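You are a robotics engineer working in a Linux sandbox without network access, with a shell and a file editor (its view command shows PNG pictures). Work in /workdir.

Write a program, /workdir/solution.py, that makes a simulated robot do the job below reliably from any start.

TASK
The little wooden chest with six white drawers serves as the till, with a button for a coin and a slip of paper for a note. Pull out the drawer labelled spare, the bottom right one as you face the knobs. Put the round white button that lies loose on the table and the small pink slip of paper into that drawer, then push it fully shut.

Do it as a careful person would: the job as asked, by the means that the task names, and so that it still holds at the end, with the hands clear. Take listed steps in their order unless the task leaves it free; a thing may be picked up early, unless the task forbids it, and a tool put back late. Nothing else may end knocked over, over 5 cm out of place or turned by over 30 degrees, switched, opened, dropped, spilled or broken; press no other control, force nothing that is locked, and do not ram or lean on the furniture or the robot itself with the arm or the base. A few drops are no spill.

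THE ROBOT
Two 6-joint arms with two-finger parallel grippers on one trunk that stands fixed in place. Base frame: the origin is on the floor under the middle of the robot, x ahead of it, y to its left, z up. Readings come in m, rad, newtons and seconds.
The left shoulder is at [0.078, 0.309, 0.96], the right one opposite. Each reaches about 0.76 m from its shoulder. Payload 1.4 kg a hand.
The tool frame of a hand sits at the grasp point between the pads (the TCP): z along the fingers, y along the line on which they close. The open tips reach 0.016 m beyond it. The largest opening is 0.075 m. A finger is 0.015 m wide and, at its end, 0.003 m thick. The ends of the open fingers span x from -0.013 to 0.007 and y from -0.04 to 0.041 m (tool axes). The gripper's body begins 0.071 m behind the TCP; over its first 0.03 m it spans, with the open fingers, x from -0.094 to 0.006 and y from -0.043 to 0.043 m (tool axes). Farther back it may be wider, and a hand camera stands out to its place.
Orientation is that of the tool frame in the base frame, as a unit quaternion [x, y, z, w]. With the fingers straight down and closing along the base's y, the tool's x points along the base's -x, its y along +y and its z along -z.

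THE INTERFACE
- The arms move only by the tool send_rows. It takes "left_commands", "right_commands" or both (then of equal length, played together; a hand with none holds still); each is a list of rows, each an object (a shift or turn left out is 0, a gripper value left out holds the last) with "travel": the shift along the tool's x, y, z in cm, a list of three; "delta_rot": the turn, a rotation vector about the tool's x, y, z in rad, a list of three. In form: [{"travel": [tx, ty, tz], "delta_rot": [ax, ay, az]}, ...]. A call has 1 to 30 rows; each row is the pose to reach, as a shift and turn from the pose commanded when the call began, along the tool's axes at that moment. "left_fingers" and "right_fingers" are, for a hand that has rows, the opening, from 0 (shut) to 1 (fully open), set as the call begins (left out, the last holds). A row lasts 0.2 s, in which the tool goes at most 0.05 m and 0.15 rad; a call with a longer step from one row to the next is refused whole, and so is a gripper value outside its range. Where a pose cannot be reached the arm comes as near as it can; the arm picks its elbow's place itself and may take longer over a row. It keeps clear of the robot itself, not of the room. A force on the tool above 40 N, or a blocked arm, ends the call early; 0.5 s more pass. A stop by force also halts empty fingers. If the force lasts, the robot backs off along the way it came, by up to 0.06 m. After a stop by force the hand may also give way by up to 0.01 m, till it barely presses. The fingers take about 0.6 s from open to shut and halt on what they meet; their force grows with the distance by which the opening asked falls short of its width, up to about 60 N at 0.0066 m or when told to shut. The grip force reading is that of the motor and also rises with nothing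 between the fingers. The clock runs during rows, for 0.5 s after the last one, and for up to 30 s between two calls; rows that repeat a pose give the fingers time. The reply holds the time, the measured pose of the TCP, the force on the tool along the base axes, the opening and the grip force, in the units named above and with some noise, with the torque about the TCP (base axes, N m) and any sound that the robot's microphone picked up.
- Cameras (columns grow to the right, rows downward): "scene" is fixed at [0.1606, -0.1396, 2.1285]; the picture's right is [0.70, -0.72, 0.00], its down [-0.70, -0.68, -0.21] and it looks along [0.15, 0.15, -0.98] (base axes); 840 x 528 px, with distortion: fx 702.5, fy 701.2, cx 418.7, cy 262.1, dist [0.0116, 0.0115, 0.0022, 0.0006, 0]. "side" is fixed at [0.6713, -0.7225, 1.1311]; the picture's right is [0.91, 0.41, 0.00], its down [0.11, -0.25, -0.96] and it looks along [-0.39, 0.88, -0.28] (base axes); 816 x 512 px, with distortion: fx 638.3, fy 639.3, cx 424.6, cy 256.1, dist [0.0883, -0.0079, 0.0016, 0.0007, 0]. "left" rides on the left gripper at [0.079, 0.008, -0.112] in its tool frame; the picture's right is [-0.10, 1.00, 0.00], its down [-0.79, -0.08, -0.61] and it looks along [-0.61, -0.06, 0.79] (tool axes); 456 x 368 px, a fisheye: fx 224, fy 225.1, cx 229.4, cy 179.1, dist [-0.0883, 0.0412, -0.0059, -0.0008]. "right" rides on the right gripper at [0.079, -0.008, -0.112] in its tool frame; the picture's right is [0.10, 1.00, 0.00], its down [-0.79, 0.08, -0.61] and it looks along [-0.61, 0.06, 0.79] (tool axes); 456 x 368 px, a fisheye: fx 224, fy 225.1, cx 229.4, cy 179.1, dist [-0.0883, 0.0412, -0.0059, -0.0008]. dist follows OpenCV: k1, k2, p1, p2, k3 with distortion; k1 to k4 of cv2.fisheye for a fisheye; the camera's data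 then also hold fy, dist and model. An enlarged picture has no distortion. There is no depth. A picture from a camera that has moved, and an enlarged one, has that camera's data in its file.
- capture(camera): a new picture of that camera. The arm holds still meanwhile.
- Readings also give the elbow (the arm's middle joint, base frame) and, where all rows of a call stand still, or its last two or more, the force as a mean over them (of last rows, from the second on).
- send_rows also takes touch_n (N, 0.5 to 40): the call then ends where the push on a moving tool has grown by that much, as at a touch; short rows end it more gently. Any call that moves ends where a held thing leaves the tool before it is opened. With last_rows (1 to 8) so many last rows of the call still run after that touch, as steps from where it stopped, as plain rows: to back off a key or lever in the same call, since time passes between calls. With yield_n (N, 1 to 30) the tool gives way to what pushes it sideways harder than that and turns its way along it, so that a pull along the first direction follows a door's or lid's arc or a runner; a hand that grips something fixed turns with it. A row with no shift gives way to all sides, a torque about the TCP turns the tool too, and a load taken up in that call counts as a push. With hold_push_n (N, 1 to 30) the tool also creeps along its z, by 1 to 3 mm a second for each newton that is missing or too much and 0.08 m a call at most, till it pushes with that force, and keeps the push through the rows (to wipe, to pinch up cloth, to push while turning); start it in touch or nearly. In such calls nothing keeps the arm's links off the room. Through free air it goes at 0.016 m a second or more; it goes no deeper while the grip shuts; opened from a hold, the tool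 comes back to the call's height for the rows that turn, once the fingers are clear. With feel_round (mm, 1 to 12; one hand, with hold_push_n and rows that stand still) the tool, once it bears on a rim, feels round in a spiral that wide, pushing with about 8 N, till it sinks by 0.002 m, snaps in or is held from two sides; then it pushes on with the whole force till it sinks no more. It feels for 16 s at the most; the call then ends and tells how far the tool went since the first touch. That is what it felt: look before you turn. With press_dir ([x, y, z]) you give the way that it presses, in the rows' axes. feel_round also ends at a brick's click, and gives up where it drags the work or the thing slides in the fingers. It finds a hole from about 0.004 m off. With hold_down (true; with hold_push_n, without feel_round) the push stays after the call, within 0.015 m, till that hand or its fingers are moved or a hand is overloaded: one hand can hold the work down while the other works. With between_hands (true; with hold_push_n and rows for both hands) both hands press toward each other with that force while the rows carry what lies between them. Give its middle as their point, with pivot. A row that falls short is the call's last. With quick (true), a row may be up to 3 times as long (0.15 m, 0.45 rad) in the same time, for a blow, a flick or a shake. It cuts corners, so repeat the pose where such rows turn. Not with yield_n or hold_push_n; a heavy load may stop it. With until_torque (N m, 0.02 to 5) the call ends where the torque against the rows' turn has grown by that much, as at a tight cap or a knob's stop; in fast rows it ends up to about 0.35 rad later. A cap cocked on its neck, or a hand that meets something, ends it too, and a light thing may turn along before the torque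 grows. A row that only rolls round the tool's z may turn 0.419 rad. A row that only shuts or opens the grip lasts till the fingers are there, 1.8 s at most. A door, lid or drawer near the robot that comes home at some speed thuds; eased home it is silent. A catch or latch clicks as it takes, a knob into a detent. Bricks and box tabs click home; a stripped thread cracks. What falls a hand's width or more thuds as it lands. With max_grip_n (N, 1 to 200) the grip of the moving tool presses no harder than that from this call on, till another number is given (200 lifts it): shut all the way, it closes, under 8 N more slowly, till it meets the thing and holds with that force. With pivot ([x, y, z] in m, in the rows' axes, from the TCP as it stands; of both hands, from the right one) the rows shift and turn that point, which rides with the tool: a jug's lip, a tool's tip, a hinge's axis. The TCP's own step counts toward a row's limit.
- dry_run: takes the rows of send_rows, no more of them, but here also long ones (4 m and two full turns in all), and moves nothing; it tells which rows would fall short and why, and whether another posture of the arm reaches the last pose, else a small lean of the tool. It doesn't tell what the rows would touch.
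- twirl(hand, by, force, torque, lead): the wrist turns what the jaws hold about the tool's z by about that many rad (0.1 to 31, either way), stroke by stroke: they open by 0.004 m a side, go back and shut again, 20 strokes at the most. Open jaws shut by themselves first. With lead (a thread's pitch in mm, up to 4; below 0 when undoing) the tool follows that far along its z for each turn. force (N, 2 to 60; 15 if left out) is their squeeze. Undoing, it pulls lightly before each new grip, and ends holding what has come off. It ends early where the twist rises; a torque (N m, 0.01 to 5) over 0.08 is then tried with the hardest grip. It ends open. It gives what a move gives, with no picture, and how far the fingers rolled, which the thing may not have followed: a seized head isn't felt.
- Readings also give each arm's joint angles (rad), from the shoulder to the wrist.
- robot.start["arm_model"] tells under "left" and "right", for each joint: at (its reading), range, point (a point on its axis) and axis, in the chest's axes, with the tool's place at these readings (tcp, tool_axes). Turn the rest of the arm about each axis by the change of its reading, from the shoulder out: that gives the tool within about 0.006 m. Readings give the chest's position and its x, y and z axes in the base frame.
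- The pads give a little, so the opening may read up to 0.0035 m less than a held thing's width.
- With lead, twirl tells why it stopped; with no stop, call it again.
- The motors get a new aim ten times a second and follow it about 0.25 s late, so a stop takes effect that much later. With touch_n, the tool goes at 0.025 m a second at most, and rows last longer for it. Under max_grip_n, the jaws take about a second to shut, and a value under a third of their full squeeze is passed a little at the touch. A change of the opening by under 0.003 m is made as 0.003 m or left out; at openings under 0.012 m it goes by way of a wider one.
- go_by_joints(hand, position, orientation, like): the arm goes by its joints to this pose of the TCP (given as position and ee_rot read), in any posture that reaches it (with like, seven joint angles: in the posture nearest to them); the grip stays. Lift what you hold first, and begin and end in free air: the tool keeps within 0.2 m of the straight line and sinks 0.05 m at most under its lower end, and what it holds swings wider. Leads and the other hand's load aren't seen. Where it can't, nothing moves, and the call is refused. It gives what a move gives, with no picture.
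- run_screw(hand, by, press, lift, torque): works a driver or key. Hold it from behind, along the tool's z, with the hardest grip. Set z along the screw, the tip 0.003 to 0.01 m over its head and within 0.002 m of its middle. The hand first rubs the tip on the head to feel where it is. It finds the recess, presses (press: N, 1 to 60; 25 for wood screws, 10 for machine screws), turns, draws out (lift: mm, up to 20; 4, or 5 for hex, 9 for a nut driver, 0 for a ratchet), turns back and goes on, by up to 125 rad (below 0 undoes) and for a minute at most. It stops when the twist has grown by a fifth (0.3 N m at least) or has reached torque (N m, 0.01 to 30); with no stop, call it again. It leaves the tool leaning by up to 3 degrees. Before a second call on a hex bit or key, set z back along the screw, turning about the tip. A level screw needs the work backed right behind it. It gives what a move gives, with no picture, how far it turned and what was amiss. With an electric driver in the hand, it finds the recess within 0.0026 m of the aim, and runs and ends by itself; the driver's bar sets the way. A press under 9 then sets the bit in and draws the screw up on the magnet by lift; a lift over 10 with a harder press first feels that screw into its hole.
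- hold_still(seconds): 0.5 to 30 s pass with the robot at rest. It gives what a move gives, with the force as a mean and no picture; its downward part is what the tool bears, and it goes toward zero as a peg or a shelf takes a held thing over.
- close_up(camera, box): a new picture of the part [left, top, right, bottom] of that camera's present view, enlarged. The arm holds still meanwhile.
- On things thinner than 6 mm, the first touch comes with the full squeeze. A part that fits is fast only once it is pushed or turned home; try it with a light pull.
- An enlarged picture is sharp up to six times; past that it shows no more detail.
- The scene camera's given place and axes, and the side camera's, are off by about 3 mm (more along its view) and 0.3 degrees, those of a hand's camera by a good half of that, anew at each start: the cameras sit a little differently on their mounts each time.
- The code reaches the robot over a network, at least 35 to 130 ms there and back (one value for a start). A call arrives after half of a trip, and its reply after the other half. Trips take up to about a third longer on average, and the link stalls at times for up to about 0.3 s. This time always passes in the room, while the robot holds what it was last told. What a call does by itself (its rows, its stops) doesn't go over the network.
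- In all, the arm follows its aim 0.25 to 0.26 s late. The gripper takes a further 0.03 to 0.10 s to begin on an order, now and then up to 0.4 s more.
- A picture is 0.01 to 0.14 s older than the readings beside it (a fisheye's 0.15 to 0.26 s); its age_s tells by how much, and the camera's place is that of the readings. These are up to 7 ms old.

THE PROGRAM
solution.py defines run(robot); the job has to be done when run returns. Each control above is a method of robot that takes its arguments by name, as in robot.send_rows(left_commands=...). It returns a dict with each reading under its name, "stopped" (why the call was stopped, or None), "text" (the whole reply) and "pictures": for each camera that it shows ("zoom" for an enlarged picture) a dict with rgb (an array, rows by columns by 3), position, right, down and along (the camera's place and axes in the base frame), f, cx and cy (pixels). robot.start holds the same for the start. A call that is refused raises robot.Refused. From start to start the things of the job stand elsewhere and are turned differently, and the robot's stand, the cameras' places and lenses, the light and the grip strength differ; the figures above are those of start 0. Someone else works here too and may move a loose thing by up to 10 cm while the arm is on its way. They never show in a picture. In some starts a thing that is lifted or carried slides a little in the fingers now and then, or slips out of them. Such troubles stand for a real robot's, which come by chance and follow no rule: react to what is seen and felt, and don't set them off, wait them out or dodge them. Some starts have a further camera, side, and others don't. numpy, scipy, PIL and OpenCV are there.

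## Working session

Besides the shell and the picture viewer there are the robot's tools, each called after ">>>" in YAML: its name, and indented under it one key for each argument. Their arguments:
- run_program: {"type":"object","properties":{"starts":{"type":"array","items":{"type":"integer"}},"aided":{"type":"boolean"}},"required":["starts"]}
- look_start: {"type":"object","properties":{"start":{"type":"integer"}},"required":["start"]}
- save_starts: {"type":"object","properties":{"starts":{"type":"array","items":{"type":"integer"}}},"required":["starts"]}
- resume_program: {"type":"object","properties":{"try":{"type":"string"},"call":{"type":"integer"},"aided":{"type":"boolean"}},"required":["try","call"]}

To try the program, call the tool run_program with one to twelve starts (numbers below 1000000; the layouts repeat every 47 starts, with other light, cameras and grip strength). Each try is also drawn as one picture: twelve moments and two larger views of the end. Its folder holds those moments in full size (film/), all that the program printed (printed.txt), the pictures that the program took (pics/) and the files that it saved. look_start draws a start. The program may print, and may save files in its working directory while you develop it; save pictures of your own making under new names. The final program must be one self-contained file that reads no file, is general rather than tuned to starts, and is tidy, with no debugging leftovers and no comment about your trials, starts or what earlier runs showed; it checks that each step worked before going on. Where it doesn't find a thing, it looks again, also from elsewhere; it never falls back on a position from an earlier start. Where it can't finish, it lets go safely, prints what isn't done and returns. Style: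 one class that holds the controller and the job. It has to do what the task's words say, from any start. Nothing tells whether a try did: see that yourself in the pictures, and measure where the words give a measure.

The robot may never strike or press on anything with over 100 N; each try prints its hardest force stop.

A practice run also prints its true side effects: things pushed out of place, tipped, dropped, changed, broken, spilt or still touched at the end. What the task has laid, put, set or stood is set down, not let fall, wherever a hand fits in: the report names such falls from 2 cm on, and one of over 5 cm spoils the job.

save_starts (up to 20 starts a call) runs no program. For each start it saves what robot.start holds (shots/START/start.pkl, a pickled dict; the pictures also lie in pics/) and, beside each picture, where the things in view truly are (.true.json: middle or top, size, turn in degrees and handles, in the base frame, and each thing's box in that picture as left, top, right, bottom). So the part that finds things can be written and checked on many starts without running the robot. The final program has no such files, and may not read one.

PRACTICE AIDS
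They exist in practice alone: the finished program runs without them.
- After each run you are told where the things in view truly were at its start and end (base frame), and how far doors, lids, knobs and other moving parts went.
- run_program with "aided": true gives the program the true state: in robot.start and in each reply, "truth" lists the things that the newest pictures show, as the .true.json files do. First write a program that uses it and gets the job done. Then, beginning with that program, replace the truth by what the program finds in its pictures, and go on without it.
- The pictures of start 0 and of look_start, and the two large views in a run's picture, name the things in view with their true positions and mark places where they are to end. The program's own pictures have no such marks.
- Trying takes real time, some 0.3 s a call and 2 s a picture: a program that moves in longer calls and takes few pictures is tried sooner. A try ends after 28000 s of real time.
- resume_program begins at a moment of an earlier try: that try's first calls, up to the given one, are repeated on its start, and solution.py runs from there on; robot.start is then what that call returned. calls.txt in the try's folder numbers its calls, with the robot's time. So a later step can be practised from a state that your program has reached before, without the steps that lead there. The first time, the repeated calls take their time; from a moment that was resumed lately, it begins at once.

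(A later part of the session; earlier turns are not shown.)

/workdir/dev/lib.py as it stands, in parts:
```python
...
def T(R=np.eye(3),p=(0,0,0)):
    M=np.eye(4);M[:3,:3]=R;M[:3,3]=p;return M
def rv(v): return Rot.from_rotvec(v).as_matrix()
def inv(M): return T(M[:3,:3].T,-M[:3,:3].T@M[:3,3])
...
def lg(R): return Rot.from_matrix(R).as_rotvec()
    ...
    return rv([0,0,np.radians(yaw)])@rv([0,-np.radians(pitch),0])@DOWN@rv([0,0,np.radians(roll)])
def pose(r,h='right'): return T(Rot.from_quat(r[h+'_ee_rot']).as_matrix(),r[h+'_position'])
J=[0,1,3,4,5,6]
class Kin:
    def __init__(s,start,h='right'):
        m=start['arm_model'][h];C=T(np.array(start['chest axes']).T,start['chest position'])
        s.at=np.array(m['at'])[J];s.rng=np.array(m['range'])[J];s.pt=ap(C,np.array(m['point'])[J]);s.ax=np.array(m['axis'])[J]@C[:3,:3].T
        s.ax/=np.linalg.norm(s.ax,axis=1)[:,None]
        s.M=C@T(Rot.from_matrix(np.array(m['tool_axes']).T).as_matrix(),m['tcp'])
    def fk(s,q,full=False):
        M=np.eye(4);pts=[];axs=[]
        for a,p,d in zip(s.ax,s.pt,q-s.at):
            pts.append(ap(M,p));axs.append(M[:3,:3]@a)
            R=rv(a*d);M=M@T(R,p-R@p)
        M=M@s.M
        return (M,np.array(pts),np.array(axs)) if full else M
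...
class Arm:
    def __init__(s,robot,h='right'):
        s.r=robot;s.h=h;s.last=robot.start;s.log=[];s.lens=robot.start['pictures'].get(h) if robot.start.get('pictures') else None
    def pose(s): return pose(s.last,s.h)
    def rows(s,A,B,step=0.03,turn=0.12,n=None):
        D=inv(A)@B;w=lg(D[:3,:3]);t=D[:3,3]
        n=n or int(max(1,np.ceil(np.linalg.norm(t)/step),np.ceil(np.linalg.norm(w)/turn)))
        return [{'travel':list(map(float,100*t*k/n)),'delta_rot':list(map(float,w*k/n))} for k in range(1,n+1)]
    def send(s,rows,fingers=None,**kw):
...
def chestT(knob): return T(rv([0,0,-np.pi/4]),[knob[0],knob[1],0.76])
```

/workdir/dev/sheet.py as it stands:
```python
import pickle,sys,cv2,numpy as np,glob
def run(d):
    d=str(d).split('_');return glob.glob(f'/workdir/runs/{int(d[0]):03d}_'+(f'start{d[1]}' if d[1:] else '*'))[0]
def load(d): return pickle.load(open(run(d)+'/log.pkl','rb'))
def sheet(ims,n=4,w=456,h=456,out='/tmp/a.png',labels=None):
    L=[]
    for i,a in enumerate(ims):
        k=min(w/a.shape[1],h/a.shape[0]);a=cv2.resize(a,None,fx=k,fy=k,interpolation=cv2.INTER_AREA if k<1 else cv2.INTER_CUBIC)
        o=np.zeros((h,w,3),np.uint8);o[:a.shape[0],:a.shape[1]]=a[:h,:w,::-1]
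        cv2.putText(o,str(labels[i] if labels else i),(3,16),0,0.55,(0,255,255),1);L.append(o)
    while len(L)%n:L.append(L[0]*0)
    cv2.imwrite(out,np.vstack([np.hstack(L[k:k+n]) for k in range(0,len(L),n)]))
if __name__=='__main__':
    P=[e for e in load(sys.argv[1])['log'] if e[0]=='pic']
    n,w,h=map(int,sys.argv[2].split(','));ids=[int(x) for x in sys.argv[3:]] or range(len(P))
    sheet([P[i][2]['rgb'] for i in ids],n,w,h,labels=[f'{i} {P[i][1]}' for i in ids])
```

View /tmp/a.png

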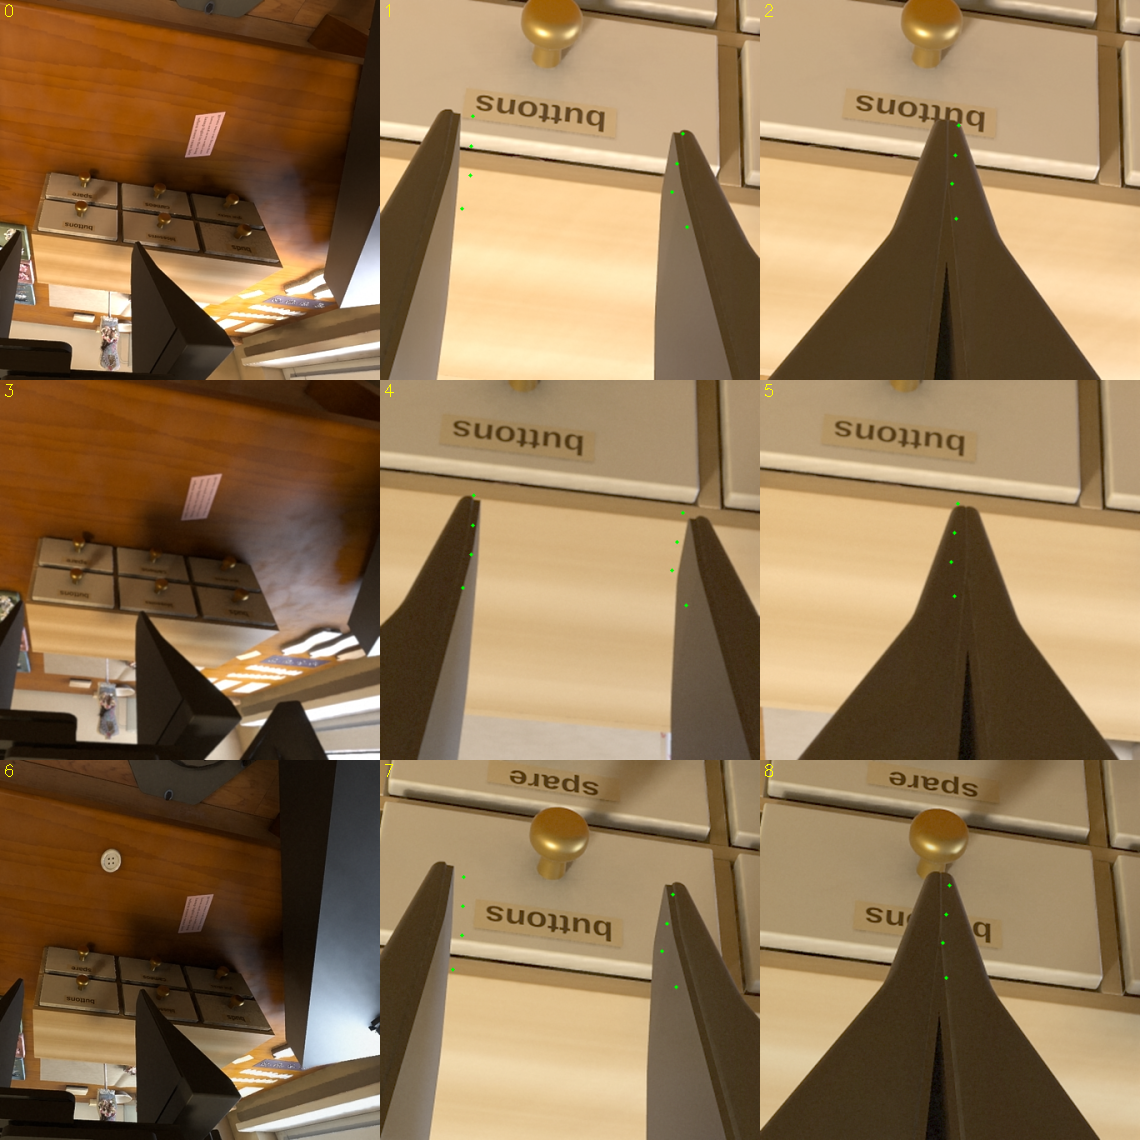

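```bash
cd /workdir; cat > /tmp/t.py <<'E'
import sys;sys.path.insert(0,'/workdir/dev')
from lib import *
from sheet import *
np.set_printoptions(precision=1,suppress=True,linewidth=200)
for r in ('5','6_2','6_10','6_25'):
    O=[o for o in pickle.load(open(f'/tmp/cal{r}.pkl','rb')) if o[5]=='all' and o[3]>130 and o[3]/o[4]>.62];K=Kin(load(r)['start'])
    print(r,len(O),'fk err',np.array([1000*np.linalg.norm(K.fk(o[0])[:3,3]-o[1][:3,3]) for o in O]).max())
    for name,sg in (('joints',np.r_[[.1]*6,[1e-6]*12]),('joints+base t',np.r_[[.1]*6,[.02]*3,[1e-6]*9]),('joints+tool',np.r_[[.1]*6,[1e-6]*3,[.02]*3,[.1]*3,[1e-6]*3]),('all',np.r_[[.1]*6,[.02]*6,[.1]*3,[.1]*3])):
        def res(z,raw=False):
            x=z*sg;R=[]
            for q,H,Ht,*_ in O:
                M,P,A=K.fk(q,True);dq=x[:6].copy();dq[1:4]+=x[15:18]*(q-K.at)[1:4]
                E=T(p=x[6:9])@K.fk(q+dq)@inv(M)@H@T(rv(x[12:15]),x[9:12])
                R.append(np.r_[1000*(Ht[:3,3]-E[:3,3]),np.degrees(lg(Ht[:3,:3]@E[:3,:3].T))])
            R=np.array(R)
            return R if raw else np.r_[(R/[1,1,1,.3,.3,.3]).ravel(),z]
        s=least_squares(res,np.zeros(18));R=res(s.x,True);x=s.x*sg
        print('  ',name,'rms',np.sqrt((R**2).mean(0)),'dq',np.degrees(x[:6]),'t',1000*x[6:12],np.degrees(x[12:]))
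E
python3 /tmp/t.py
```

```text
5 15 fk err 1.0906693157423977
   joints rms [2.1 2.2 1.4 0.5 0.3 0.6] dq [-0.4 -1.2  1.  -0.1 -0.1 -0.5] t [ 0. -0.  0.  0.  0. -0.] [-0.  0. -0. -0.  0. -0.]
   joints+base t rms [2.1 2.  1.5 0.4 0.4 0.6] dq [-0.3 -1.1  1.3 -0.5 -0.1 -0.4] t [ 0.7 -0.4  1.9  0.   0.  -0. ] [ 0. -0. -0.  0.  0. -0.]
   joints+tool rms [1.8 1.1 1.2 0.4 0.3 0.6] dq [-0.3  0.   0.3 -0.4 -0.   0.9] t [ 0.   0.  -0.   1.9  0.2 -5.4] [-0.  -0.1 -1.4 -0.  -0.   0. ]
   all rms [1.4 1.1 1.1 0.4 0.4 0.6] dq [-0.1 -1.1  0.4  0.5 -0.2  0.8] t [  3.4   0.5 -14.1  -1.8   0.2 -13. ] [ 0.2  0.1 -1.  -0.  -0.4  0. ]
6_2 15 fk err 1.1895218348594188
   joints rms [1.1 1.3 1.  0.4 0.4 0.4] dq [ 1.1 -1.3  1.6 -1.8  1.8 -1.7] t [-0.  0. -0.  0.  0.  0.] [ 0. -0. -0. -0. -0.  0.]
   joints+base t rms [0.6 1.2 0.9 0.3 0.3 0.4] dq [ 0.2 -1.1  1.2 -1.5  1.5 -2.4] t [-4.4  4.  -1.4  0.   0.  -0. ] [ 0.  0. -0. -0.  0. -0.]
   joints+tool rms [0.9 1.  0.8 0.3 0.3 0.4] dq [ 0.5 -0.9  1.2 -1.6  1.1 -2. ] t [-0.   0.  -0.   0.3  3.1 -0. ] [ 0.5  0.1 -0.3 -0.   0.  -0. ]
   all rms [0.4 0.9 0.7 0.3 0.3 0.4] dq [ 0.1 -1.3  1.  -1.2  1.1 -1.5] t [-2.2  2.9 -5.4 -1.1  1.7 -2.2] [ 0.2  0.2 -1.   0.  -0.  -0. ]
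6_10 15 fk err 1.019311280647906
   joints rms [1.7 1.7 1.7 0.2 0.4 0.5] dq [ 0.3 -2.6  3.3 -3.8 -1.1 -2.4] t [-0.  0. -0.  0.  0.  0.] [ 0. -0. -0.  0. -0.  0.]
   joints+base t rms [1.5 0.6 1.1 0.3 0.3 0.5] dq [-0.7 -1.1  1.3 -3.4 -1.5 -3.2] t [-10.1   1.4   1.    0.    0.   -0. ] [-0.  0. -0.  0.  0. -0.]
   joints+tool rms [1.6 1.4 1.5 0.3 0.3 0.4] dq [-0.3 -2.3  2.7 -3.8 -1.7 -1.9] t [-0.   0.  -0.   1.5  2.8 -0.3] [ 0.3  0.2 -1.   0.  -0.   0. ]
   all rms [1.4 0.6 0.8 0.3 0.3 0.4] dq [-0.8 -1.7  1.3 -3.1 -1.6 -2.4] t [-8.9  2.3 -4.3  0.   0.2 -2.2] [-0.1  0.4 -0.8  0.8  0.3  0.2]
6_25 15 fk err 0.8370800021135034
   joints rms [1.9 4.1 1.7 0.8 0.4 0.8] dq [-1.5  2.5 -2.3  3.6 -1.9 -5.8] t [ 0.  0.  0. -0.  0. -0.] [ 0.  0. -0. -0.  0. -0.]
   joints+base t rms [1.5 3.  1.7 0.8 0.4 0.8] dq [-1.3  0.5  0.9  2.6 -1.8 -5.6] t [ 9.9  6.7  2.7  0.   0.  -0. ] [ 0. -0. -0. -0.  0. -0.]
   joints+tool rms [2.  3.1 1.8 0.7 0.4 0.8] dq [-2.   3.6 -2.6  3.5 -2.4 -5.8] t [ 0.   0.  -0.  -2.5  2.1 -5.1] [ 0.5 -0.4 -0.5 -0.   0.  -0. ]
   all rms [1.5 2.  1.4 0.7 0.3 0.8] dq [-1.5  1.   0.1  3.1 -2.5 -4.2] t [14.5  4.4 -4.3 -1.4  4.1 -6.1] [ 0.7 -0.2 -1.6 -0.8 -0.3 -0.3]
```

```bash
cd /workdir
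cat > dev/core.py <<'E'
import cv2
import numpy as np
from scipy.spatial.transform import Rotation

TABLE_Z = 0.76
CASE_LO, CASE_HI = np.array([-0.263, 0.0, 0.0]), np.array([0.055, 0.13, 0.118])
COLUMNS, ROWS = (0.0, -0.104, -0.208), (0.0, 0.056)
FACE_HALF, FACE_Y, FACE_LO, FACE_HI = 0.048, -0.0055, 0.0077, 0.0552
KNOB = np.array([0.0, -0.0195, 0.0253])
KNOB_RADII = np.array([0.0079, 0.0046, 0.0079])
JOINTS = [0, 1, 3, 4, 5, 6]
MAX_OPENING = 0.075
TIP = np.array([0.0, 0.0, 0.016])
X, Y, Z = np.eye(3)
OFFSET_SD = np.r_[np.radians([1.0, 1.3, 1.6, 3.0, 2.5, 3.5]), 0.012, 0.012, 0.007, np.radians(2.0)]
PLAY_SD = np.radians([0.25, 0.25, 0.3, 0.5, 0.5, 0.6])


def turn(vector):
    return Rotation.from_rotvec(vector).as_matrix()


def turn_of(matrix):
    return Rotation.from_matrix(matrix).as_rotvec()


def frame(rotation=np.eye(3), origin=(0.0, 0.0, 0.0)):
    pose = np.eye(4)
    pose[:3, :3], pose[:3, 3] = rotation, origin
    return pose


def inverse(pose):
    return frame(pose[:3, :3].T, -pose[:3, :3].T @ pose[:3, 3])


def carry(pose, points):
    return np.asarray(points) @ pose[:3, :3].T + pose[:3, 3]


def shifted(pose, by):
    return frame(pose[:3, :3], pose[:3, 3] + by)


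def unit(vectors):
    return vectors / (np.linalg.norm(vectors, axis=-1, keepdims=True) + 1e-12)


def between(first, last, step, angle):
    """Poses on the straight way from first (left out) to last, at most step and angle apart."""
    shift, spin = last[:3, 3] - first[:3, 3], turn_of(last[:3, :3] @ first[:3, :3].T)
    count = int(max(1, np.ceil(np.linalg.norm(shift) / step), np.ceil(np.linalg.norm(spin) / angle)))
    return [frame(turn(spin * k / count) @ first[:3, :3], first[:3, 3] + shift * k / count)
            for k in range(1, count + 1)]


def hand_pose(tips, heading, pitch, roll=0.0, lean=0.0):
    heading, pitch, roll, lean = np.radians([heading, pitch, roll, lean])
    rotation = turn(Z * heading) @ turn(X * lean) @ turn(-Y * pitch) @ np.diag([-1.0, 1.0, -1.0]) @ turn(Z * roll)
    return frame(rotation, np.asarray(tips, float) - rotation @ TIP)


def project(picture, local):
    """Pixels of points that are given in the camera's axes."""
    x, y, z = np.moveaxis(local, -1, 0)
    d = picture.get("dist")
    if picture.get("model") == "fisheye":
        r = np.hypot(x, y) + 1e-9
        t = np.minimum(np.arctan2(r, z), 1.5)
        k = t * (1 + d[0] * t**2 + d[1] * t**4 + d[2] * t**6 + d[3] * t**8) / r
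        x, y = x * k, y * k
    else:
        x, y = x / np.maximum(z, 1e-3), y / np.maximum(z, 1e-3)
        if d is not None:
            r2 = np.minimum(x * x + y * y, 1.5)
            k = 1 + d[0] * r2 + d[1] * r2**2 + d[4] * r2**3
            x, y = (x * k + 2 * d[2] * x * y + d[3] * (r2 + 2 * x * x),
                    y * k + 2 * d[3] * x * y + d[2] * (r2 + 2 * y * y))
    return np.stack([picture["cx"] + picture["f"] * x, picture["cy"] + picture.get("fy", picture["f"]) * y], -1)


def camera_pose(picture):
    axes = np.array([picture["right"], picture["down"], picture["along"]]).T
    return frame(Rotation.from_matrix(axes).as_matrix(), picture["position"])


def sample(image, pixels):
    """Values of a float image at these pixels; NaN outside it."""
    pixels = np.clip(pixels, -9, 9999).astype(np.float32)
    return cv2.remap(image, pixels[..., 0], pixels[..., 1], cv2.INTER_LINEAR,
                     borderMode=cv2.BORDER_CONSTANT, borderValue=(np.nan,) * 3)


def whiteness(rgb, blur):
    smooth = cv2.GaussianBlur(rgb.astype(np.float32), (0, 0), blur)
    return np.log(smooth[..., 2] + 0.25 * smooth[..., 1] + 10)


def behind_hand(points, eye, opening):
    """Which points the fingers or the gripper's body hide from the hand's camera (all in tool axes)."""
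    hidden = np.zeros(points.shape[:-1], bool)
    reach = np.linalg.norm(points - eye, axis=-1)
    rays = unit(points - eye)
    for distance in np.arange(0.07, 0.16, 0.005):
        x, y, z = np.moveaxis(eye + rays * distance, -1, 0)
        out = np.abs(y) - opening / 2
        finger = ((z < 0.019) & (z > -0.06) & (x < 0.009 + np.clip(-0.3 * z, 0, 0.01)) & (x > np.minimum(z, 0) - 0.018)
                  & (out > -0.0025) & (out < 0.005 + 0.3 * (0.016 - z)))
        hidden |= (finger | (z < -0.053) & (x < 0.02) & (np.abs(y) < 0.065)) & (distance < reach)
    return hidden


def chest_outline(eye, drawn):
    points, tangents, whiter = [], [], []

    def line(first, last, side, step=0.006):
        first, last = np.array(first, float), np.array(last, float)
        count = max(2, int(np.linalg.norm(last - first) / step))
        points.extend(first + np.outer((np.arange(count) + 0.5) / count, last - first))
        tangents.extend([unit(last - first)] * count)
        whiter.extend([side] * count)

    for x in COLUMNS:
        for z in ROWS:
            if x == z == 0 and drawn != 0:
                continue
            near = FACE_HALF - 0.003
            line((x - near, FACE_Y, z + FACE_LO), (x + near, FACE_Y, z + FACE_LO), Z)
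            if z == 0 or eye[2] < z + FACE_HI + 0.03:
                line((x - near, FACE_Y, z + FACE_HI), (x + near, FACE_Y, z + FACE_HI), -Z)
            for side in (-1, 1):
                edge = x + side * FACE_HALF
                y = FACE_Y if (eye[0] - edge) * side < 0 else 0.0
                line((edge, y, z + FACE_LO + 0.002), (edge, y, z + FACE_HI - 0.002), -side * X, 0.004)
            centre = KNOB + (x, 0, z)
            view = unit((eye - centre) / KNOB_RADII)
            across = unit(np.cross(view, Z))
            upward = np.cross(view, across)
            for angle in np.arange(12) * np.pi / 6:
                radius = (across * np.cos(angle) + upward * np.sin(angle)) * KNOB_RADII
                point = centre + radius
                behind = point + (point - eye) * (FACE_Y - point[1]) / (point[1] - eye[1]) - (x, 0, z)
                if FACE_LO + 0.002 < behind[2] < FACE_HI - 0.003 and abs(behind[0]) < near \
                        and np.hypot(behind[0], behind[2] - KNOB[2]) > 0.005:
                    points.append(point)
                    tangents.append(unit((upward * np.cos(angle) - across * np.sin(angle)) * KNOB_RADII))
                    whiter.append(unit(radius))
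    (left, _, _), (right, back, top) = CASE_LO, CASE_HI
    if eye[2] > top + 0.015:
        line((left, 0, top), (right, 0, top), Y)
    if eye[2] > top + 0.04:
        line((left, back, top), (right, back, top), 0 * Y, 0.01)
        if eye[0] < right - 0.01:
            line((right, 0, top), (right, back, top), 0 * X)
    if eye[0] > right + 0.025:
        line((right, 0, 0), (right, back, 0), Z, 0.004)
        line((right, back, 0), (right, back, top), 0 * Y)
    points, tangents, whiter = np.array(points), np.array(tangents), np.array(whiter)
    keep = ~behind_box(points, eye, np.array([-0.052, -drawn - 0.026, 0.004]), np.array([0.052, -0.003, 0.057])) if drawn else slice(None)
    return points[keep], tangents[keep], whiter[keep]


def behind_box(points, eye, low, high):
    """Which points lie in the box or behind it, seen from eye."""
    rays = points - eye
    rays = np.where(np.abs(rays) < 1e-9, 1e-9, rays)
    first, second = (low - eye) / rays, (high - eye) / rays
    enter, leave = np.minimum(first, second).max(-1), np.maximum(first, second).min(-1)
    return (enter < leave) & (enter < 1) & (leave > 0)


def outline_in_picture(picture, camera, points, tangents, whiter):
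    """Pixels of outline points, their normals toward the whiter side, and which have a known whiter side."""
    view = inverse(camera)
    pixels = project(picture, carry(view, points))
    along = unit(project(picture, carry(view, points + 1e-3 * tangents)) - pixels)
    normals = np.c_[-along[:, 1], along[:, 0]]
    side = ((project(picture, carry(view, points + 1e-3 * whiter)) - pixels) * normals).sum(1)
    return pixels, normals * np.where(side < 0, -1, 1)[:, None], whiter.any(1)


def nearest_edges(image, pixels, normals, signed, reach, least=0.03):
    """For each pixel, how far along its normal the best step in the image lies, and whether there is one."""
    steps = np.arange(-reach, reach + 0.01, 0.25)
    track = pixels[:, None] + steps[None, :, None] * normals[:, None]
    rise = np.nan_to_num(sample(image, track + 0.8 * normals[:, None]) - sample(image, track - 0.8 * normals[:, None]))
    rise = np.where(signed[:, None], rise, np.abs(rise))
    peak = np.zeros_like(rise)
    peak[:, 1:-1] = rise[:, 1:-1] * ((rise[:, 1:-1] >= rise[:, :-2]) & (rise[:, 1:-1] >= rise[:, 2:]))
    best = (np.sqrt(np.maximum(peak, 0)) * np.exp(-0.5 * (steps / reach) ** 2)).argmax(1)
    return steps[best], peak[np.arange(len(best)), best] > least


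class Till:
    def __init__(self, robot):
        self.robot, self.reading = robot, robot.start
        model = robot.start["arm_model"]["right"]
        trunk = frame(np.array(robot.start["chest axes"]).T, robot.start["chest position"])
        self.home = np.array(model["at"])[JOINTS]
        self.limits = np.array(model["range"])[JOINTS]
        self.pivots = carry(trunk, np.array(model["point"])[JOINTS])
        self.axes = unit(np.array(model["axis"])[JOINTS] @ trunk[:3, :3].T)
        self.tool = trunk @ frame(Rotation.from_matrix(np.array(model["tool_axes"]).T).as_matrix(), model["tcp"])
        self.lens = robot.start["pictures"]["right"]
        self.mount = inverse(self.read_pose()) @ camera_pose(self.lens)
        self.drawn = 0.0

    # ---- the arm
    def forward(self, joints):
        """The tool's pose, and the joints' pivots and axes, in the base frame."""
        pose, pivots, axes = np.eye(4), [], []
        for axis, pivot, rotation in zip(self.axes, self.pivots, turn(self.axes * (joints - self.home)[:, None])):
            pivots.append(pose[:3, :3] @ pivot + pose[:3, 3])
            axes.append(pose[:3, :3] @ axis)
            pose = pose @ frame(rotation, pivot - rotation @ pivot)
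        return pose @ self.tool, np.array(pivots), np.array(axes)

    def joints(self):
        return np.array(self.reading["right_joint angles"])[JOINTS]

    def opening(self):
        return self.reading["right_grip_width"]

    def read_pose(self, hand="right"):
        return frame(Rotation.from_quat(self.reading[hand + "_ee_rot"]).as_matrix(), self.reading[hand + "_position"])

    def reset_calibration(self, x, y, yaw):
        self.state = np.r_[np.zeros(6), x, y, TABLE_Z, yaw, np.zeros(6)]
        self.spread = np.diag(np.r_[OFFSET_SD, PLAY_SD] ** 2)
        self.seen_at = self.joints()

    def chest(self, state=None):
        state = self.state if state is None else state
        return frame(turn(Z * state[9]), state[6:9])

    def slack(self, joints, state=None):
        """True minus read joint angles. The part due to play fades away from where it was last seen."""
        state = self.state if state is None else state
        return state[:6] + state[10:] * self.fading(joints)

    def fading(self, joints):
        return np.exp(-np.linalg.norm(joints - self.seen_at) / 0.5)

    def pose(self, state=None):
        """Where the right hand truly is, in the chest's frame."""
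        joints = self.joints()
        error = self.forward(joints + self.slack(joints, state))[0] @ inverse(self.forward(joints)[0])
        return inverse(self.chest(state)) @ error @ self.read_pose()

    def solve(self, goal, joints=None):
        """The joint readings that put the hand at goal (chest frame), and how far they fall short."""
        joints = self.joints() if joints is None else joints
        goal = self.chest() @ goal
        for _ in range(30):
            pose, pivots, axes = self.forward(joints + self.slack(joints))
            error = np.r_[goal[:3, 3] - pose[:3, 3], 0.2 * turn_of(goal[:3, :3] @ pose[:3, :3].T)]
            if np.linalg.norm(error) < 1e-4:
                break
            jacobian = np.vstack([np.cross(axes, pose[:3, 3] - pivots).T, 0.2 * axes.T])
            step = jacobian.T @ np.linalg.solve(jacobian @ jacobian.T + 1e-4 * np.eye(6), error)
            joints = np.clip(joints + step * min(1, 0.5 / np.abs(step).max()), *self.limits.T)
        return joints, np.linalg.norm(error)

    def send(self, poses, opening=None, **options):
        """Play one row for each pose (chest frame), as steps from where the hand is now."""
        joints = self.joints()
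        origin = inverse(self.forward(self.solve(self.pose())[0])[0])
        rows = []
        for pose in poses:
            joints = self.solve(pose, joints)[0]
            step = origin @ self.forward(joints)[0]
            rows.append({"travel": (100 * step[:3, 3]).tolist(), "delta_rot": turn_of(step[:3, :3]).tolist()})
        if opening is not None:
            options["right_fingers"] = opening / MAX_OPENING
        self.reading = self.robot.send_rows(right_commands=rows, **options)
        return self.reading["stopped"]

    def glide(self, goal, step=0.025, **options):
        poses = between(self.pose(), goal, step, 0.11)
        while len(poses) > 30:
            stopped = self.send(poses[:30], **options)
            if stopped:
                return stopped
            poses = poses[30:]
        return self.send(poses, **options)

    def settle(self, goal, within=0.001, tries=4):
        for _ in range(tries):
            pose = self.pose()
            if np.linalg.norm(goal[:3, 3] - pose[:3, 3]) < within \
                    and np.linalg.norm(turn_of(goal[:3, :3] @ pose[:3, :3].T)) < 10 * within:
                break
            self.glide(goal)

    def grip(self, opening, **options):
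        self.send([self.pose()] * 2, opening, **options)

    # ---- seeing
    def zoom(self, points, margin):
        """An enlarged picture of the hand's camera round these points (chest frame)."""
        pixels = project(self.lens, carry(inverse(self.pose() @ self.mount), points))
        height, width = self.lens["rgb"].shape[:2]
        low = np.clip(pixels.min(0) - margin, (30, 5), (width - 90, height - 65))
        high = np.clip(pixels.max(0) + margin, low + 60, (width - 30, height - 5))
        return self.robot.close_up(camera="right", box=[int(v) for v in (*low, *high)])["pictures"]["zoom"]

    def camera_slopes(self, state):
        """The camera's pose, and its turn and shift in its own axes for a change of each calibration value."""
        camera = self.pose(state) @ self.mount
        changes = [inverse(camera) @ self.pose(state + 1e-5 * unit_step) @ self.mount for unit_step in np.eye(16)]
        return camera, np.array([np.r_[turn_of(change[:3, :3]), change[:3, 3]] for change in changes]).T / 1e-5

    def seen_outline(self, picture, camera):
        points, tangents, whiter = chest_outline(camera[:3, 3], self.drawn)
        local = carry(inverse(camera), points)
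        pixels = project(picture, local)
        keep = ~behind_hand(carry(self.mount, local), self.mount[:3, 3], self.opening()) & (local[:, 2] > 0.03) \
            & (pixels > 4).all(1) & (pixels < np.array(picture["rgb"].shape[1::-1]) - 5).all(1)
        return points[keep], tangents[keep], whiter[keep]

    def take_bearings(self, picture=None):
        """Match the chest's outlines in a picture of the hand's camera and update the calibration."""
        joints = self.joints()
        keep = np.r_[np.ones(10), np.full(6, self.fading(joints))]
        self.state = self.state * keep
        self.spread = self.spread * np.outer(keep, keep) + np.diag((1 - keep**2) * np.r_[OFFSET_SD, PLAY_SD] ** 2)
        self.seen_at = joints
        camera, slopes = self.camera_slopes(self.state)
        prior = slopes @ self.spread @ slopes.T
        if picture is None:
            corners = [(x, y, z) for x in (CASE_LO[0], CASE_HI[0]) for y in (-0.02, 0.05) for z in (0, CASE_HI[2])]
            picture = self.zoom(corners, 8 + 2 * self.lens["f"] * np.sqrt(prior[0, 0] + prior[1, 1]))
        outline = self.seen_outline(picture, camera)
        if len(outline[0]) < 60:
            return False
        local = carry(inverse(camera), outline[0])
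        per_mm = picture["f"] * 1e-3 / np.median(local[:, 2])
        pixels, normals, signed = outline_in_picture(picture, camera, *outline)
        guesses = np.random.default_rng(0).multivariate_normal(np.zeros(6), 1.5 * prior, 4000)
        scores = np.zeros(len(guesses))
        for width, best in ((4.0, 400), (3.0, 100), (2.0, 40), (1.5, 3)):
            image = whiteness(picture["rgb"], max(1.0, 0.6 * width * per_mm))
            moved = project(picture, local - np.cross(guesses[:, None, :3], local) - guesses[:, None, 3:])
            rise = np.nan_to_num(sample(image, moved + width * per_mm * normals) - sample(image, moved - width * per_mm * normals))
            scores = np.clip(np.where(signed, rise, 0.5 * np.abs(rise)), -0.2, 0.2).mean(1)
            guesses = guesses[np.argsort(-scores)[:best]]
            if best > 3:
                guesses = np.repeat(guesses, 4000 // best, 0)
                guesses += np.random.default_rng(best).multivariate_normal(np.zeros(6), prior * (width / 14) ** 2, len(guesses))
        fits = [self.fit_camera(picture, camera, prior, guess, per_mm) for guess in guesses]
        share, change, spread = max(fits, key=lambda fit: fit[0])
        self.share = share
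        if share < 0.55:
            return False
        gain = self.spread @ slopes.T @ np.linalg.inv(prior)
        goal = camera @ frame(turn(change[:3]), change[3:])
        for _ in range(3):
            miss = inverse(self.pose() @ self.mount) @ goal
            self.state = self.state + gain @ np.r_[turn_of(miss[:3, :3]), miss[:3, 3]]
        self.spread = self.spread - gain @ (prior - spread) @ gain.T
        return True

    def fit_camera(self, picture, camera, prior, change, per_mm):
        """Refine a guess at the camera's error. Returns the share of outline found, the error and its spread."""
        stiffness = np.linalg.inv(prior)
        points, tangents, whiter = self.seen_outline(picture, camera @ frame(turn(change[:3]), change[3:]))
        if len(points) < 60:
            return 0.0, change, prior
        for reach in (5.0, 4.0, 3.0, 2.0, 1.5, 1.5):
            image = whiteness(picture["rgb"], max(0.8, 0.2 * reach * per_mm))
            moved = camera @ frame(turn(change[:3]), change[3:])
            pixels, normals, signed = outline_in_picture(picture, moved, points, tangents, whiter)
            misses, found = nearest_edges(image, pixels, normals, signed, reach * per_mm + 1)
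            local = carry(inverse(moved), points)
            nudges = 1e-5 * np.eye(6)[:, None]
            rates = ((project(picture, local - np.cross(nudges[..., :3], local) - nudges[..., 3:]) - pixels) * normals).sum(-1).T / 1e-5
            noise, step = max(0.5, 0.25 * reach * per_mm), np.zeros(6)
            for _ in range(6):
                left = misses - rates @ step
                weights = found / (noise**2 + left**2) / 8
                normal = rates.T @ (rates * weights[:, None]) + stiffness
                step = np.linalg.solve(normal, rates.T @ (weights * misses) - stiffness @ change)
            change = change + step
        good = found & (np.abs(left) < max(1.0, 0.8 * per_mm))
        self.debug = (pixels, good)
        return good.mean(), change, np.linalg.inv(normal)
E
cat > dev/evalcal.py <<'E'
import sys,time;sys.path.insert(0,'/workdir/dev')
from core import *
import core
from sheet import load,sheet
import lib
np.set_printoptions(precision=1,suppress=True,linewidth=200)
class R: pass
for run in sys.argv[1:]:
    D=load(run);P=[e for e in D['log'] if e[0]=='pic' and e[1] in('all',)]
    kn=[t for t in D['start']['truth'] if t['name']=='spare drawer'][0]['handles'][0]
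    C=lib.chestT(kn)@lib.T(p=[0,0.0195,0]);r=R();r.start=D['start'];t=Till(r);t.reset_calibration(C[0,3]+.006,C[1,3]-.005,-np.pi/4+.02)
    out=[];t0=time.time()
    for i,e in enumerate(P):
        t.reading=e[3];A=t.pose();ok=t.take_bearings(e[2]);B=t.pose()
        out.append(f"{int(ok)} {t.share:.2f} {1000*np.linalg.norm(B[:3,3]-A[:3,3]):.1f}mm {np.degrees(np.linalg.norm(turn_of(A[:3,:3].T@B[:3,:3]))):.1f}d")
    print(run,' | '.join(out));print('  ',np.degrees(t.state[:6]),1000*(t.state[6:9]-C[:3,3]),np.degrees(t.state[9:10]),(time.time()-t0)/len(P))
E
python3 dev/evalcal.py 5 6_2 6_10 6_25
```

```text
5 1 0.70 12.6mm 0.9d | 1 0.65 3.1mm 0.8d | 1 0.63 1.5mm 0.6d | 1 0.67 1.0mm 0.3d | 1 0.62 2.1mm 0.3d | 1 0.73 2.1mm 0.5d | 1 0.78 2.1mm 0.4d | 0 0.78 0.0mm 0.0d | 0 0.45 0.0mm 0.0d | 1 0.87 1.8mm 0.3d | 1 0.67 2.8mm 0.6d | 1 0.66 3.5mm 0.7d | 1 0.66 3.5mm 0.6d | 1 0.70 1.9mm 0.6d | 1 0.71 0.9mm 0.1d | 1 0.69 1.6mm 0.4d | 1 0.69 0.5mm 0.1d
   [-0.3 -0.6  0.7 -0.4 -0.2 -0.7] [ 0.9  2.2 -2.8] [-44.7] 0.5159167401930865
6_2 1 0.80 8.9mm 4.1d | 1 0.77 1.2mm 0.4d | 1 0.78 1.6mm 0.3d | 1 0.79 1.1mm 0.2d | 1 0.78 1.1mm 0.2d | 1 0.78 1.2mm 0.5d | 1 0.82 2.0mm 0.3d | 0 0.82 0.0mm 0.0d | 1 0.64 2.9mm 0.6d | 1 0.94 0.7mm 0.1d | 1 0.76 2.4mm 0.6d | 1 0.74 4.1mm 0.8d | 1 0.75 3.0mm 0.5d | 1 0.82 2.7mm 0.8d | 1 0.81 2.3mm 0.5d | 1 0.80 1.3mm 0.3d | 1 0.81 0.9mm 0.3d
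   [ 0.2 -0.8  0.6 -1.3  1.3 -2.5] [ 5.7 -2.4  1.8] [-44.9] 0.39803601713741527
6_10 1 0.65 9.5mm 5.0d | 1 0.65 1.4mm 0.5d | 1 0.65 3.6mm 0.7d | 1 0.64 1.2mm 0.3d | 1 0.65 1.1mm 0.1d | 1 0.72 1.4mm 0.7d | 1 0.78 1.1mm 0.4d | 0 0.78 0.0mm 0.0d | 1 0.84 0.9mm 0.3d | 1 0.65 2.1mm 0.5d | 1 0.67 2.8mm 0.6d | 1 0.69 0.9mm 0.1d | 1 0.70 1.2mm 0.7d | 1 0.67 2.4mm 0.4d | 1 0.69 1.1mm 0.3d | 1 0.65 0.1mm 0.1d
   [-0.2 -0.7  0.7 -3.2 -1.6 -3.4] [ 7.6  3.5 -0.8] [-44.3] 0.4358992576599121
6_25 1 0.81 22.1mm 6.7d | 1 0.77 1.6mm 0.8d | 1 0.75 2.3mm 1.0d | 1 0.75 1.5mm 0.4d | 1 0.80 2.3mm 0.5d | 1 0.75 0.1mm 0.5d | 1 0.82 2.7mm 0.4d | 1 0.57 3.1mm 0.7d | 0 0.57 0.0mm 0.0d | 1 0.63 5.0mm 1.2d | 1 0.96 1.6mm 0.3d | 1 0.72 4.8mm 1.0d | 1 0.71 4.4mm 0.8d | 1 0.79 4.2mm 0.7d | 1 0.83 4.2mm 1.1d | 1 0.80 1.2mm 0.6d | 1 0.85 1.9mm 0.2d | 1 0.80 0.9mm 0.4d
   [-0.9  0.1  0.3  3.1 -2.3 -6. ] [-12.1  -0.8   1.5] [-44.3] 0.3491666581895616
```

```bash
cd /workdir; cat > dev/exp.py <<'E'
import sys,pickle;sys.path.insert(0,'/workdir/dev')
from core import *
import lib
np.set_printoptions(precision=4,suppress=True,linewidth=200)
class Spy:
    def __init__(s,robot): s.r=robot;s.start=robot.start;s.Refused=robot.Refused;s.log=[];s.last=robot.start;s.tag='';s.owner=None
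    def __getattr__(s,n):
        f=getattr(s.r,n)
        def call(**kw):
            r=f(**kw)
            if 'right_position' in r: s.last=r;s.log.append(('move',s.tag,kw,r))
            o=s.owner
            for k,p in r.get('pictures',{}).items(): s.log.append(('pic',s.tag or kw.get('camera'),p,s.last,r.get('truth'),None if o is None or not hasattr(o,'state') else dict(state=o.state.copy(),spread=o.spread.copy(),seen_at=o.seen_at.copy(),drawn=o.drawn),kw.get('camera')))
            if r.get('truth'): s.truth=r['truth']
            return r
        return call
    def save(s): pickle.dump(dict(start=s.start,log=s.log),open('log.pkl','wb'))
class Exp(Till):
    def __init__(s,robot):
        super().__init__(Spy(robot));s.robot.owner=s;s.robot.truth=robot.start['truth']
        kn=s.thing('spare drawer')['handles'][0];s.C=lib.chestT(kn)@lib.T(p=[0,0.0195,0]);s.reset_calibration(s.C[0,3],s.C[1,3],-np.pi/4)
    def thing(s,name):
        c=[t for t in s.robot.truth if t['name'].startswith(name) and not(name=='button' and (t['name']!='button' or t['centre'][2]>.82))];return c[0] if c else None
    def true(s,name,key='centre'):
        s.robot.capture(camera='scene');t=s.thing(name);return None if t is None else carry(inverse(s.C),t[key])
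    def say(s,tag):
        r=s.reading;P=s.pose();F=s.chest()[:3,:3].T@r['right_ft_force']
        print(tag,r['time_s'],'tip',(1000*carry(P,TIP)).round(1),'F',F.round(1),'w',r['right_grip_width'],r['right_finger_force'],r['stopped'] or '',[l for l in r['text'].split('\n') if not l.startswith(('left_','right_','chest','time_s','right joints','left joints','stopped'))] or '')
    def snap(s,tag,cam='side',at=None,half=0.09):
        s.robot.tag=tag;P=carry(s.C,carry(s.pose(),TIP) if at is None else at);p=s.robot.start['pictures'][cam];L=carry(inverse(camera_pose(p)),P);u=project(p,L);h=half*p['f']/L[2];H,W=p['rgb'].shape[:2]
        try: s.robot.close_up(camera=cam,box=[int(v) for v in (max(0,u[0]-h*1.6),max(0,u[1]-h),min(W,u[0]+h*1.6),min(H,u[1]+h))])
        except s.robot.Refused as e: print('refused',e)
        s.robot.tag=''
    def calibrate(s):
        for g in (hand_pose((0,-0.10,0.19),90,20),hand_pose((0.1,-0.08,0.14),125,30),hand_pose((0,-0.06,0.09),90,45)):
            s.glide(g);ok=s.take_bearings();print('bear',ok,round(s.share,2))
E
cat > solution.py <<'E'
import sys;sys.path.insert(0,'/workdir/dev')
from exp import *
def run(robot):
    s=Exp(robot)
    try:
        s.calibrate()
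        s.glide(hand_pose((0.05,-0.1,0.25),90,45))
        eye=carry(inverse(s.C),robot.start['pictures']['scene']['position'])
        tcp=carry(inverse(s.C),[0.48,-0.24,1.08]);v=unit(tcp-eye)
        z=unit(np.cross(v,Z));z*=np.sign(z@s.C[0,:3])
        for name,R in (('side',np.array([np.cross(v,z),v,z]).T),('front',np.array([-v,np.cross(z,-v),z]).T)):
            G=frame(R,tcp);print(name,s.solve(G))
            s.glide(G);s.settle(G)
            for w in (0.03,0.0):
                s.grip(w);s.snap(name,'scene',carry(s.pose(),[0,0,-0.08]),0.13);s.snap(name,'scene',carry(s.pose(),[-0.01,0,-0.01]),0.04)
    finally: s.robot.save()
E
```

```text
(no output)
```

>>> run_program:
  starts: [6]
  aided: true

```text
start 6: the program ran to its end; ended at 26 s after 26 calls; force stops 0; side effects: none; picture: runs/007_start6/film.png
truly, at the start (base frame, m): spare drawer middle [0.459, 0.03, 0.782], slid to 0.0 (shut 0.0, open 0.095); button middle [0.521, -0.098, 0.762], turned -22.0 degrees; pink offcut of collage paper middle [0.276, 0.035, 0.761], its own corners [[0.276, 0.006, 0.76], [0.301, 0.05, 0.76], [0.275, 0.065, 0.76], [0.25, 0.021, 0.76]], 100% lying open; brown offcut of collage paper middle [0.283, 0.544, 0.761], its own corners [[0.263, 0.523, 0.76], [0.311, 0.537, 0.76], [0.302, 0.566, 0.76], [0.255, 0.552, 0.76]], 100% lying open; papered torso middle [0.171, 0.517, 0.766], turned -45.0 degrees; pearl flourish middle [0.23, 0.611, 0.762], turned -45.0 degrees; buds drawer middle [0.312, 0.177, 0.838], slid to 0.0 (shut 0.0, open 0.095); white torso middle [0.118, 0.57, 0.766], turned -45.0 degrees; pearl flourish middle [0.201, 0.64, 0.762], turned -45.0 degrees; blossoms drawer middle [0.386, 0.103, 0.838], slid to 0.0 (shut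 0.0, open 0.095); buttons drawer middle [0.459, 0.03, 0.838], slid to 0.0 (shut 0.0, open 0.095); peach-rose dress form middle [0.504, 0.361, 0.779], turned -38.0 degrees; flourish card middle [0.187, 0.654, 0.76], turned -45.0 degrees; glue sticks drawer middle [0.312, 0.177, 0.782], slid to 0.0 (shut 0.0, open 0.095); rhinestone flourish middle [0.172, 0.669, 0.762], turned -45.0 degrees; pearl-trimmed dress form middle [0.581, 0.314, 0.872], turned -57.0 degrees
truly, at the end (base frame, m): spare drawer middle [0.459, 0.03, 0.782], slid to 0.0 (shut 0.0, open 0.095); button middle [0.521, -0.098, 0.762], turned -22.0 degrees; pink offcut of collage paper middle [0.276, 0.035, 0.761], its own corners [[0.276, 0.006, 0.76], [0.301, 0.05, 0.76], [0.275, 0.065, 0.76], [0.25, 0.021, 0.76]], 100% lying open; brown offcut of collage paper middle [0.283, 0.544, 0.761], its own corners [[0.263, 0.523, 0.76], [0.311, 0.537, 0.76], [0.302, 0.566, 0.76], [0.255, 0.552, 0.76]], 100% lying open; papered torso middle [0.171, 0.517, 0.766], turned -45.0 degrees; pearl flourish middle [0.23, 0.611, 0.762], turned -45.0 degrees; buds drawer middle [0.312, 0.177, 0.838], slid to 0.0 (shut 0.0, open 0.095); white torso middle [0.118, 0.57, 0.766], turned -45.0 degrees; pearl flourish middle [0.201, 0.64, 0.762], turned -45.0 degrees; peach-rose dress form middle [0.504, 0.361, 0.779], turned -38.0 degrees; flourish card middle [0.187, 0.654, 0.76], turned -45.0 degrees; glue sticks drawer middle [0.312, 0.177, 0.782], slid to 0.0 (shut 0.0, open 0.095); rhinestone flourish middle [0.172, 0.669, 0.762], turned -45.0 degrees; pearl-trimmed dress form middle [0.581, 0.314, 0.872], turned -57.0 degrees; white lace strip middle [0.233, 0.7, 0.761], its own corners [[0.163, 0.758, 0.76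], [0.278, 0.621, 0.76], [0.303, 0.642, 0.76], [0.188, 0.779, 0.761]], 100% lying open; buttons drawer middle [0.459, 0.03, 0.838], slid to 0.0 (shut 0.0, open 0.095)
truly, parts that move: spare drawer slides from 0 (shut) to 95 (open) mm: 0 at the start, 0 to 0 on the way, 0 at the end; buds drawer slides from 0 (shut) to 95 (open) mm: 0 at the start, 0 to 0 on the way, 0 at the end; blossoms drawer slides from 0 (shut) to 95 (open) mm: 0 at the start, 0 to 0 on the way, 0 at the end; buttons drawer slides from 0 (shut) to 95 (open) mm: 0 at the start, 0 to 0 on the way, 0 at the end; glue sticks drawer slides from 0 (shut) to 95 (open) mm: 0 at the start, 0 to 0 on the way, 0 at the end; cameos drawer slides from 0 (shut) to 95 (open) mm: 0 at the start, 0 to 0 on the way, 0 at the end
bear True 0.73
bear True 0.86
bear True 0.78
side (array([ 0.4177, -0.0864,  2.3476, -0.6421,  2.1854, -0.6328]), np.float64(9.495365125466814e-05))
front (array([ 0.446 ,  0.0916,  2.4659, -0.938 ,  2.2133, -2.0595]), np.float64(0.029486381050347645))
```

```bash
cd /workdir; cat > /tmp/t.py <<'E'
import sys;sys.path.insert(0,'/workdir/dev')
from exp import *
from sheet import *
D=load(7);P=[e for e in D['log'] if e[0]=='pic' and e[1] in('side','front')]
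class R: pass
r=R();r.start=D['start'];t=Till(r);C=lib.chestT([.413,-.0165])@lib.T(p=[0,0.0195,0])
ims=[]
for i,ax,ra,rz,k in ((0,0,(-.14,.13),(-.23,.03),2500),(1,0,(-.06,.03),(-.06,.025),7600),(4,1,(-.13,.13),(-.23,.03),2500),(5,1,(-.045,.045),(-.06,.025),7600)):
    e=P[i];t.reading=e[3];t.__dict__.update(e[5]);H=C@t.pose();p=e[2]
    a,z=np.meshgrid(np.arange(*ra,1/k),np.arange(*rz,1/k));Q=np.zeros(a.shape+(3,));Q[...,ax]=a;Q[...,2]=z
    if ax==0: Q[...,1]=-0.015 if i==1 else 0
    u=project(p,carry(inverse(camera_pose(p))@H,Q));im=np.nan_to_num(sample(p['rgb'].astype(np.float32),u));im=(255*np.clip(im/200,0,1)**.55).astype(np.uint8)
    st=.02 if k<5000 else .01
    for x in np.arange(-.24,.14,st):
        X_=int((x-ra[0])*k);Z_=int((x-rz[0])*k)
        cv2.line(im,(X_,0),(X_,999),(0,160,160),1);cv2.line(im,(0,Z_),(999,Z_),(0,160,160),1)
        cv2.putText(im,f'{x*1000:.0f}',(X_,30),0,.4,(255,255,0),1);cv2.putText(im,f'{x*1000:.0f}',(0,Z_),0,.4,(255,255,0),1)
    ims.append(im)
sheet(ims,2,690,650)
E
python3 /tmp/t.py
```

```text
(no output)
```

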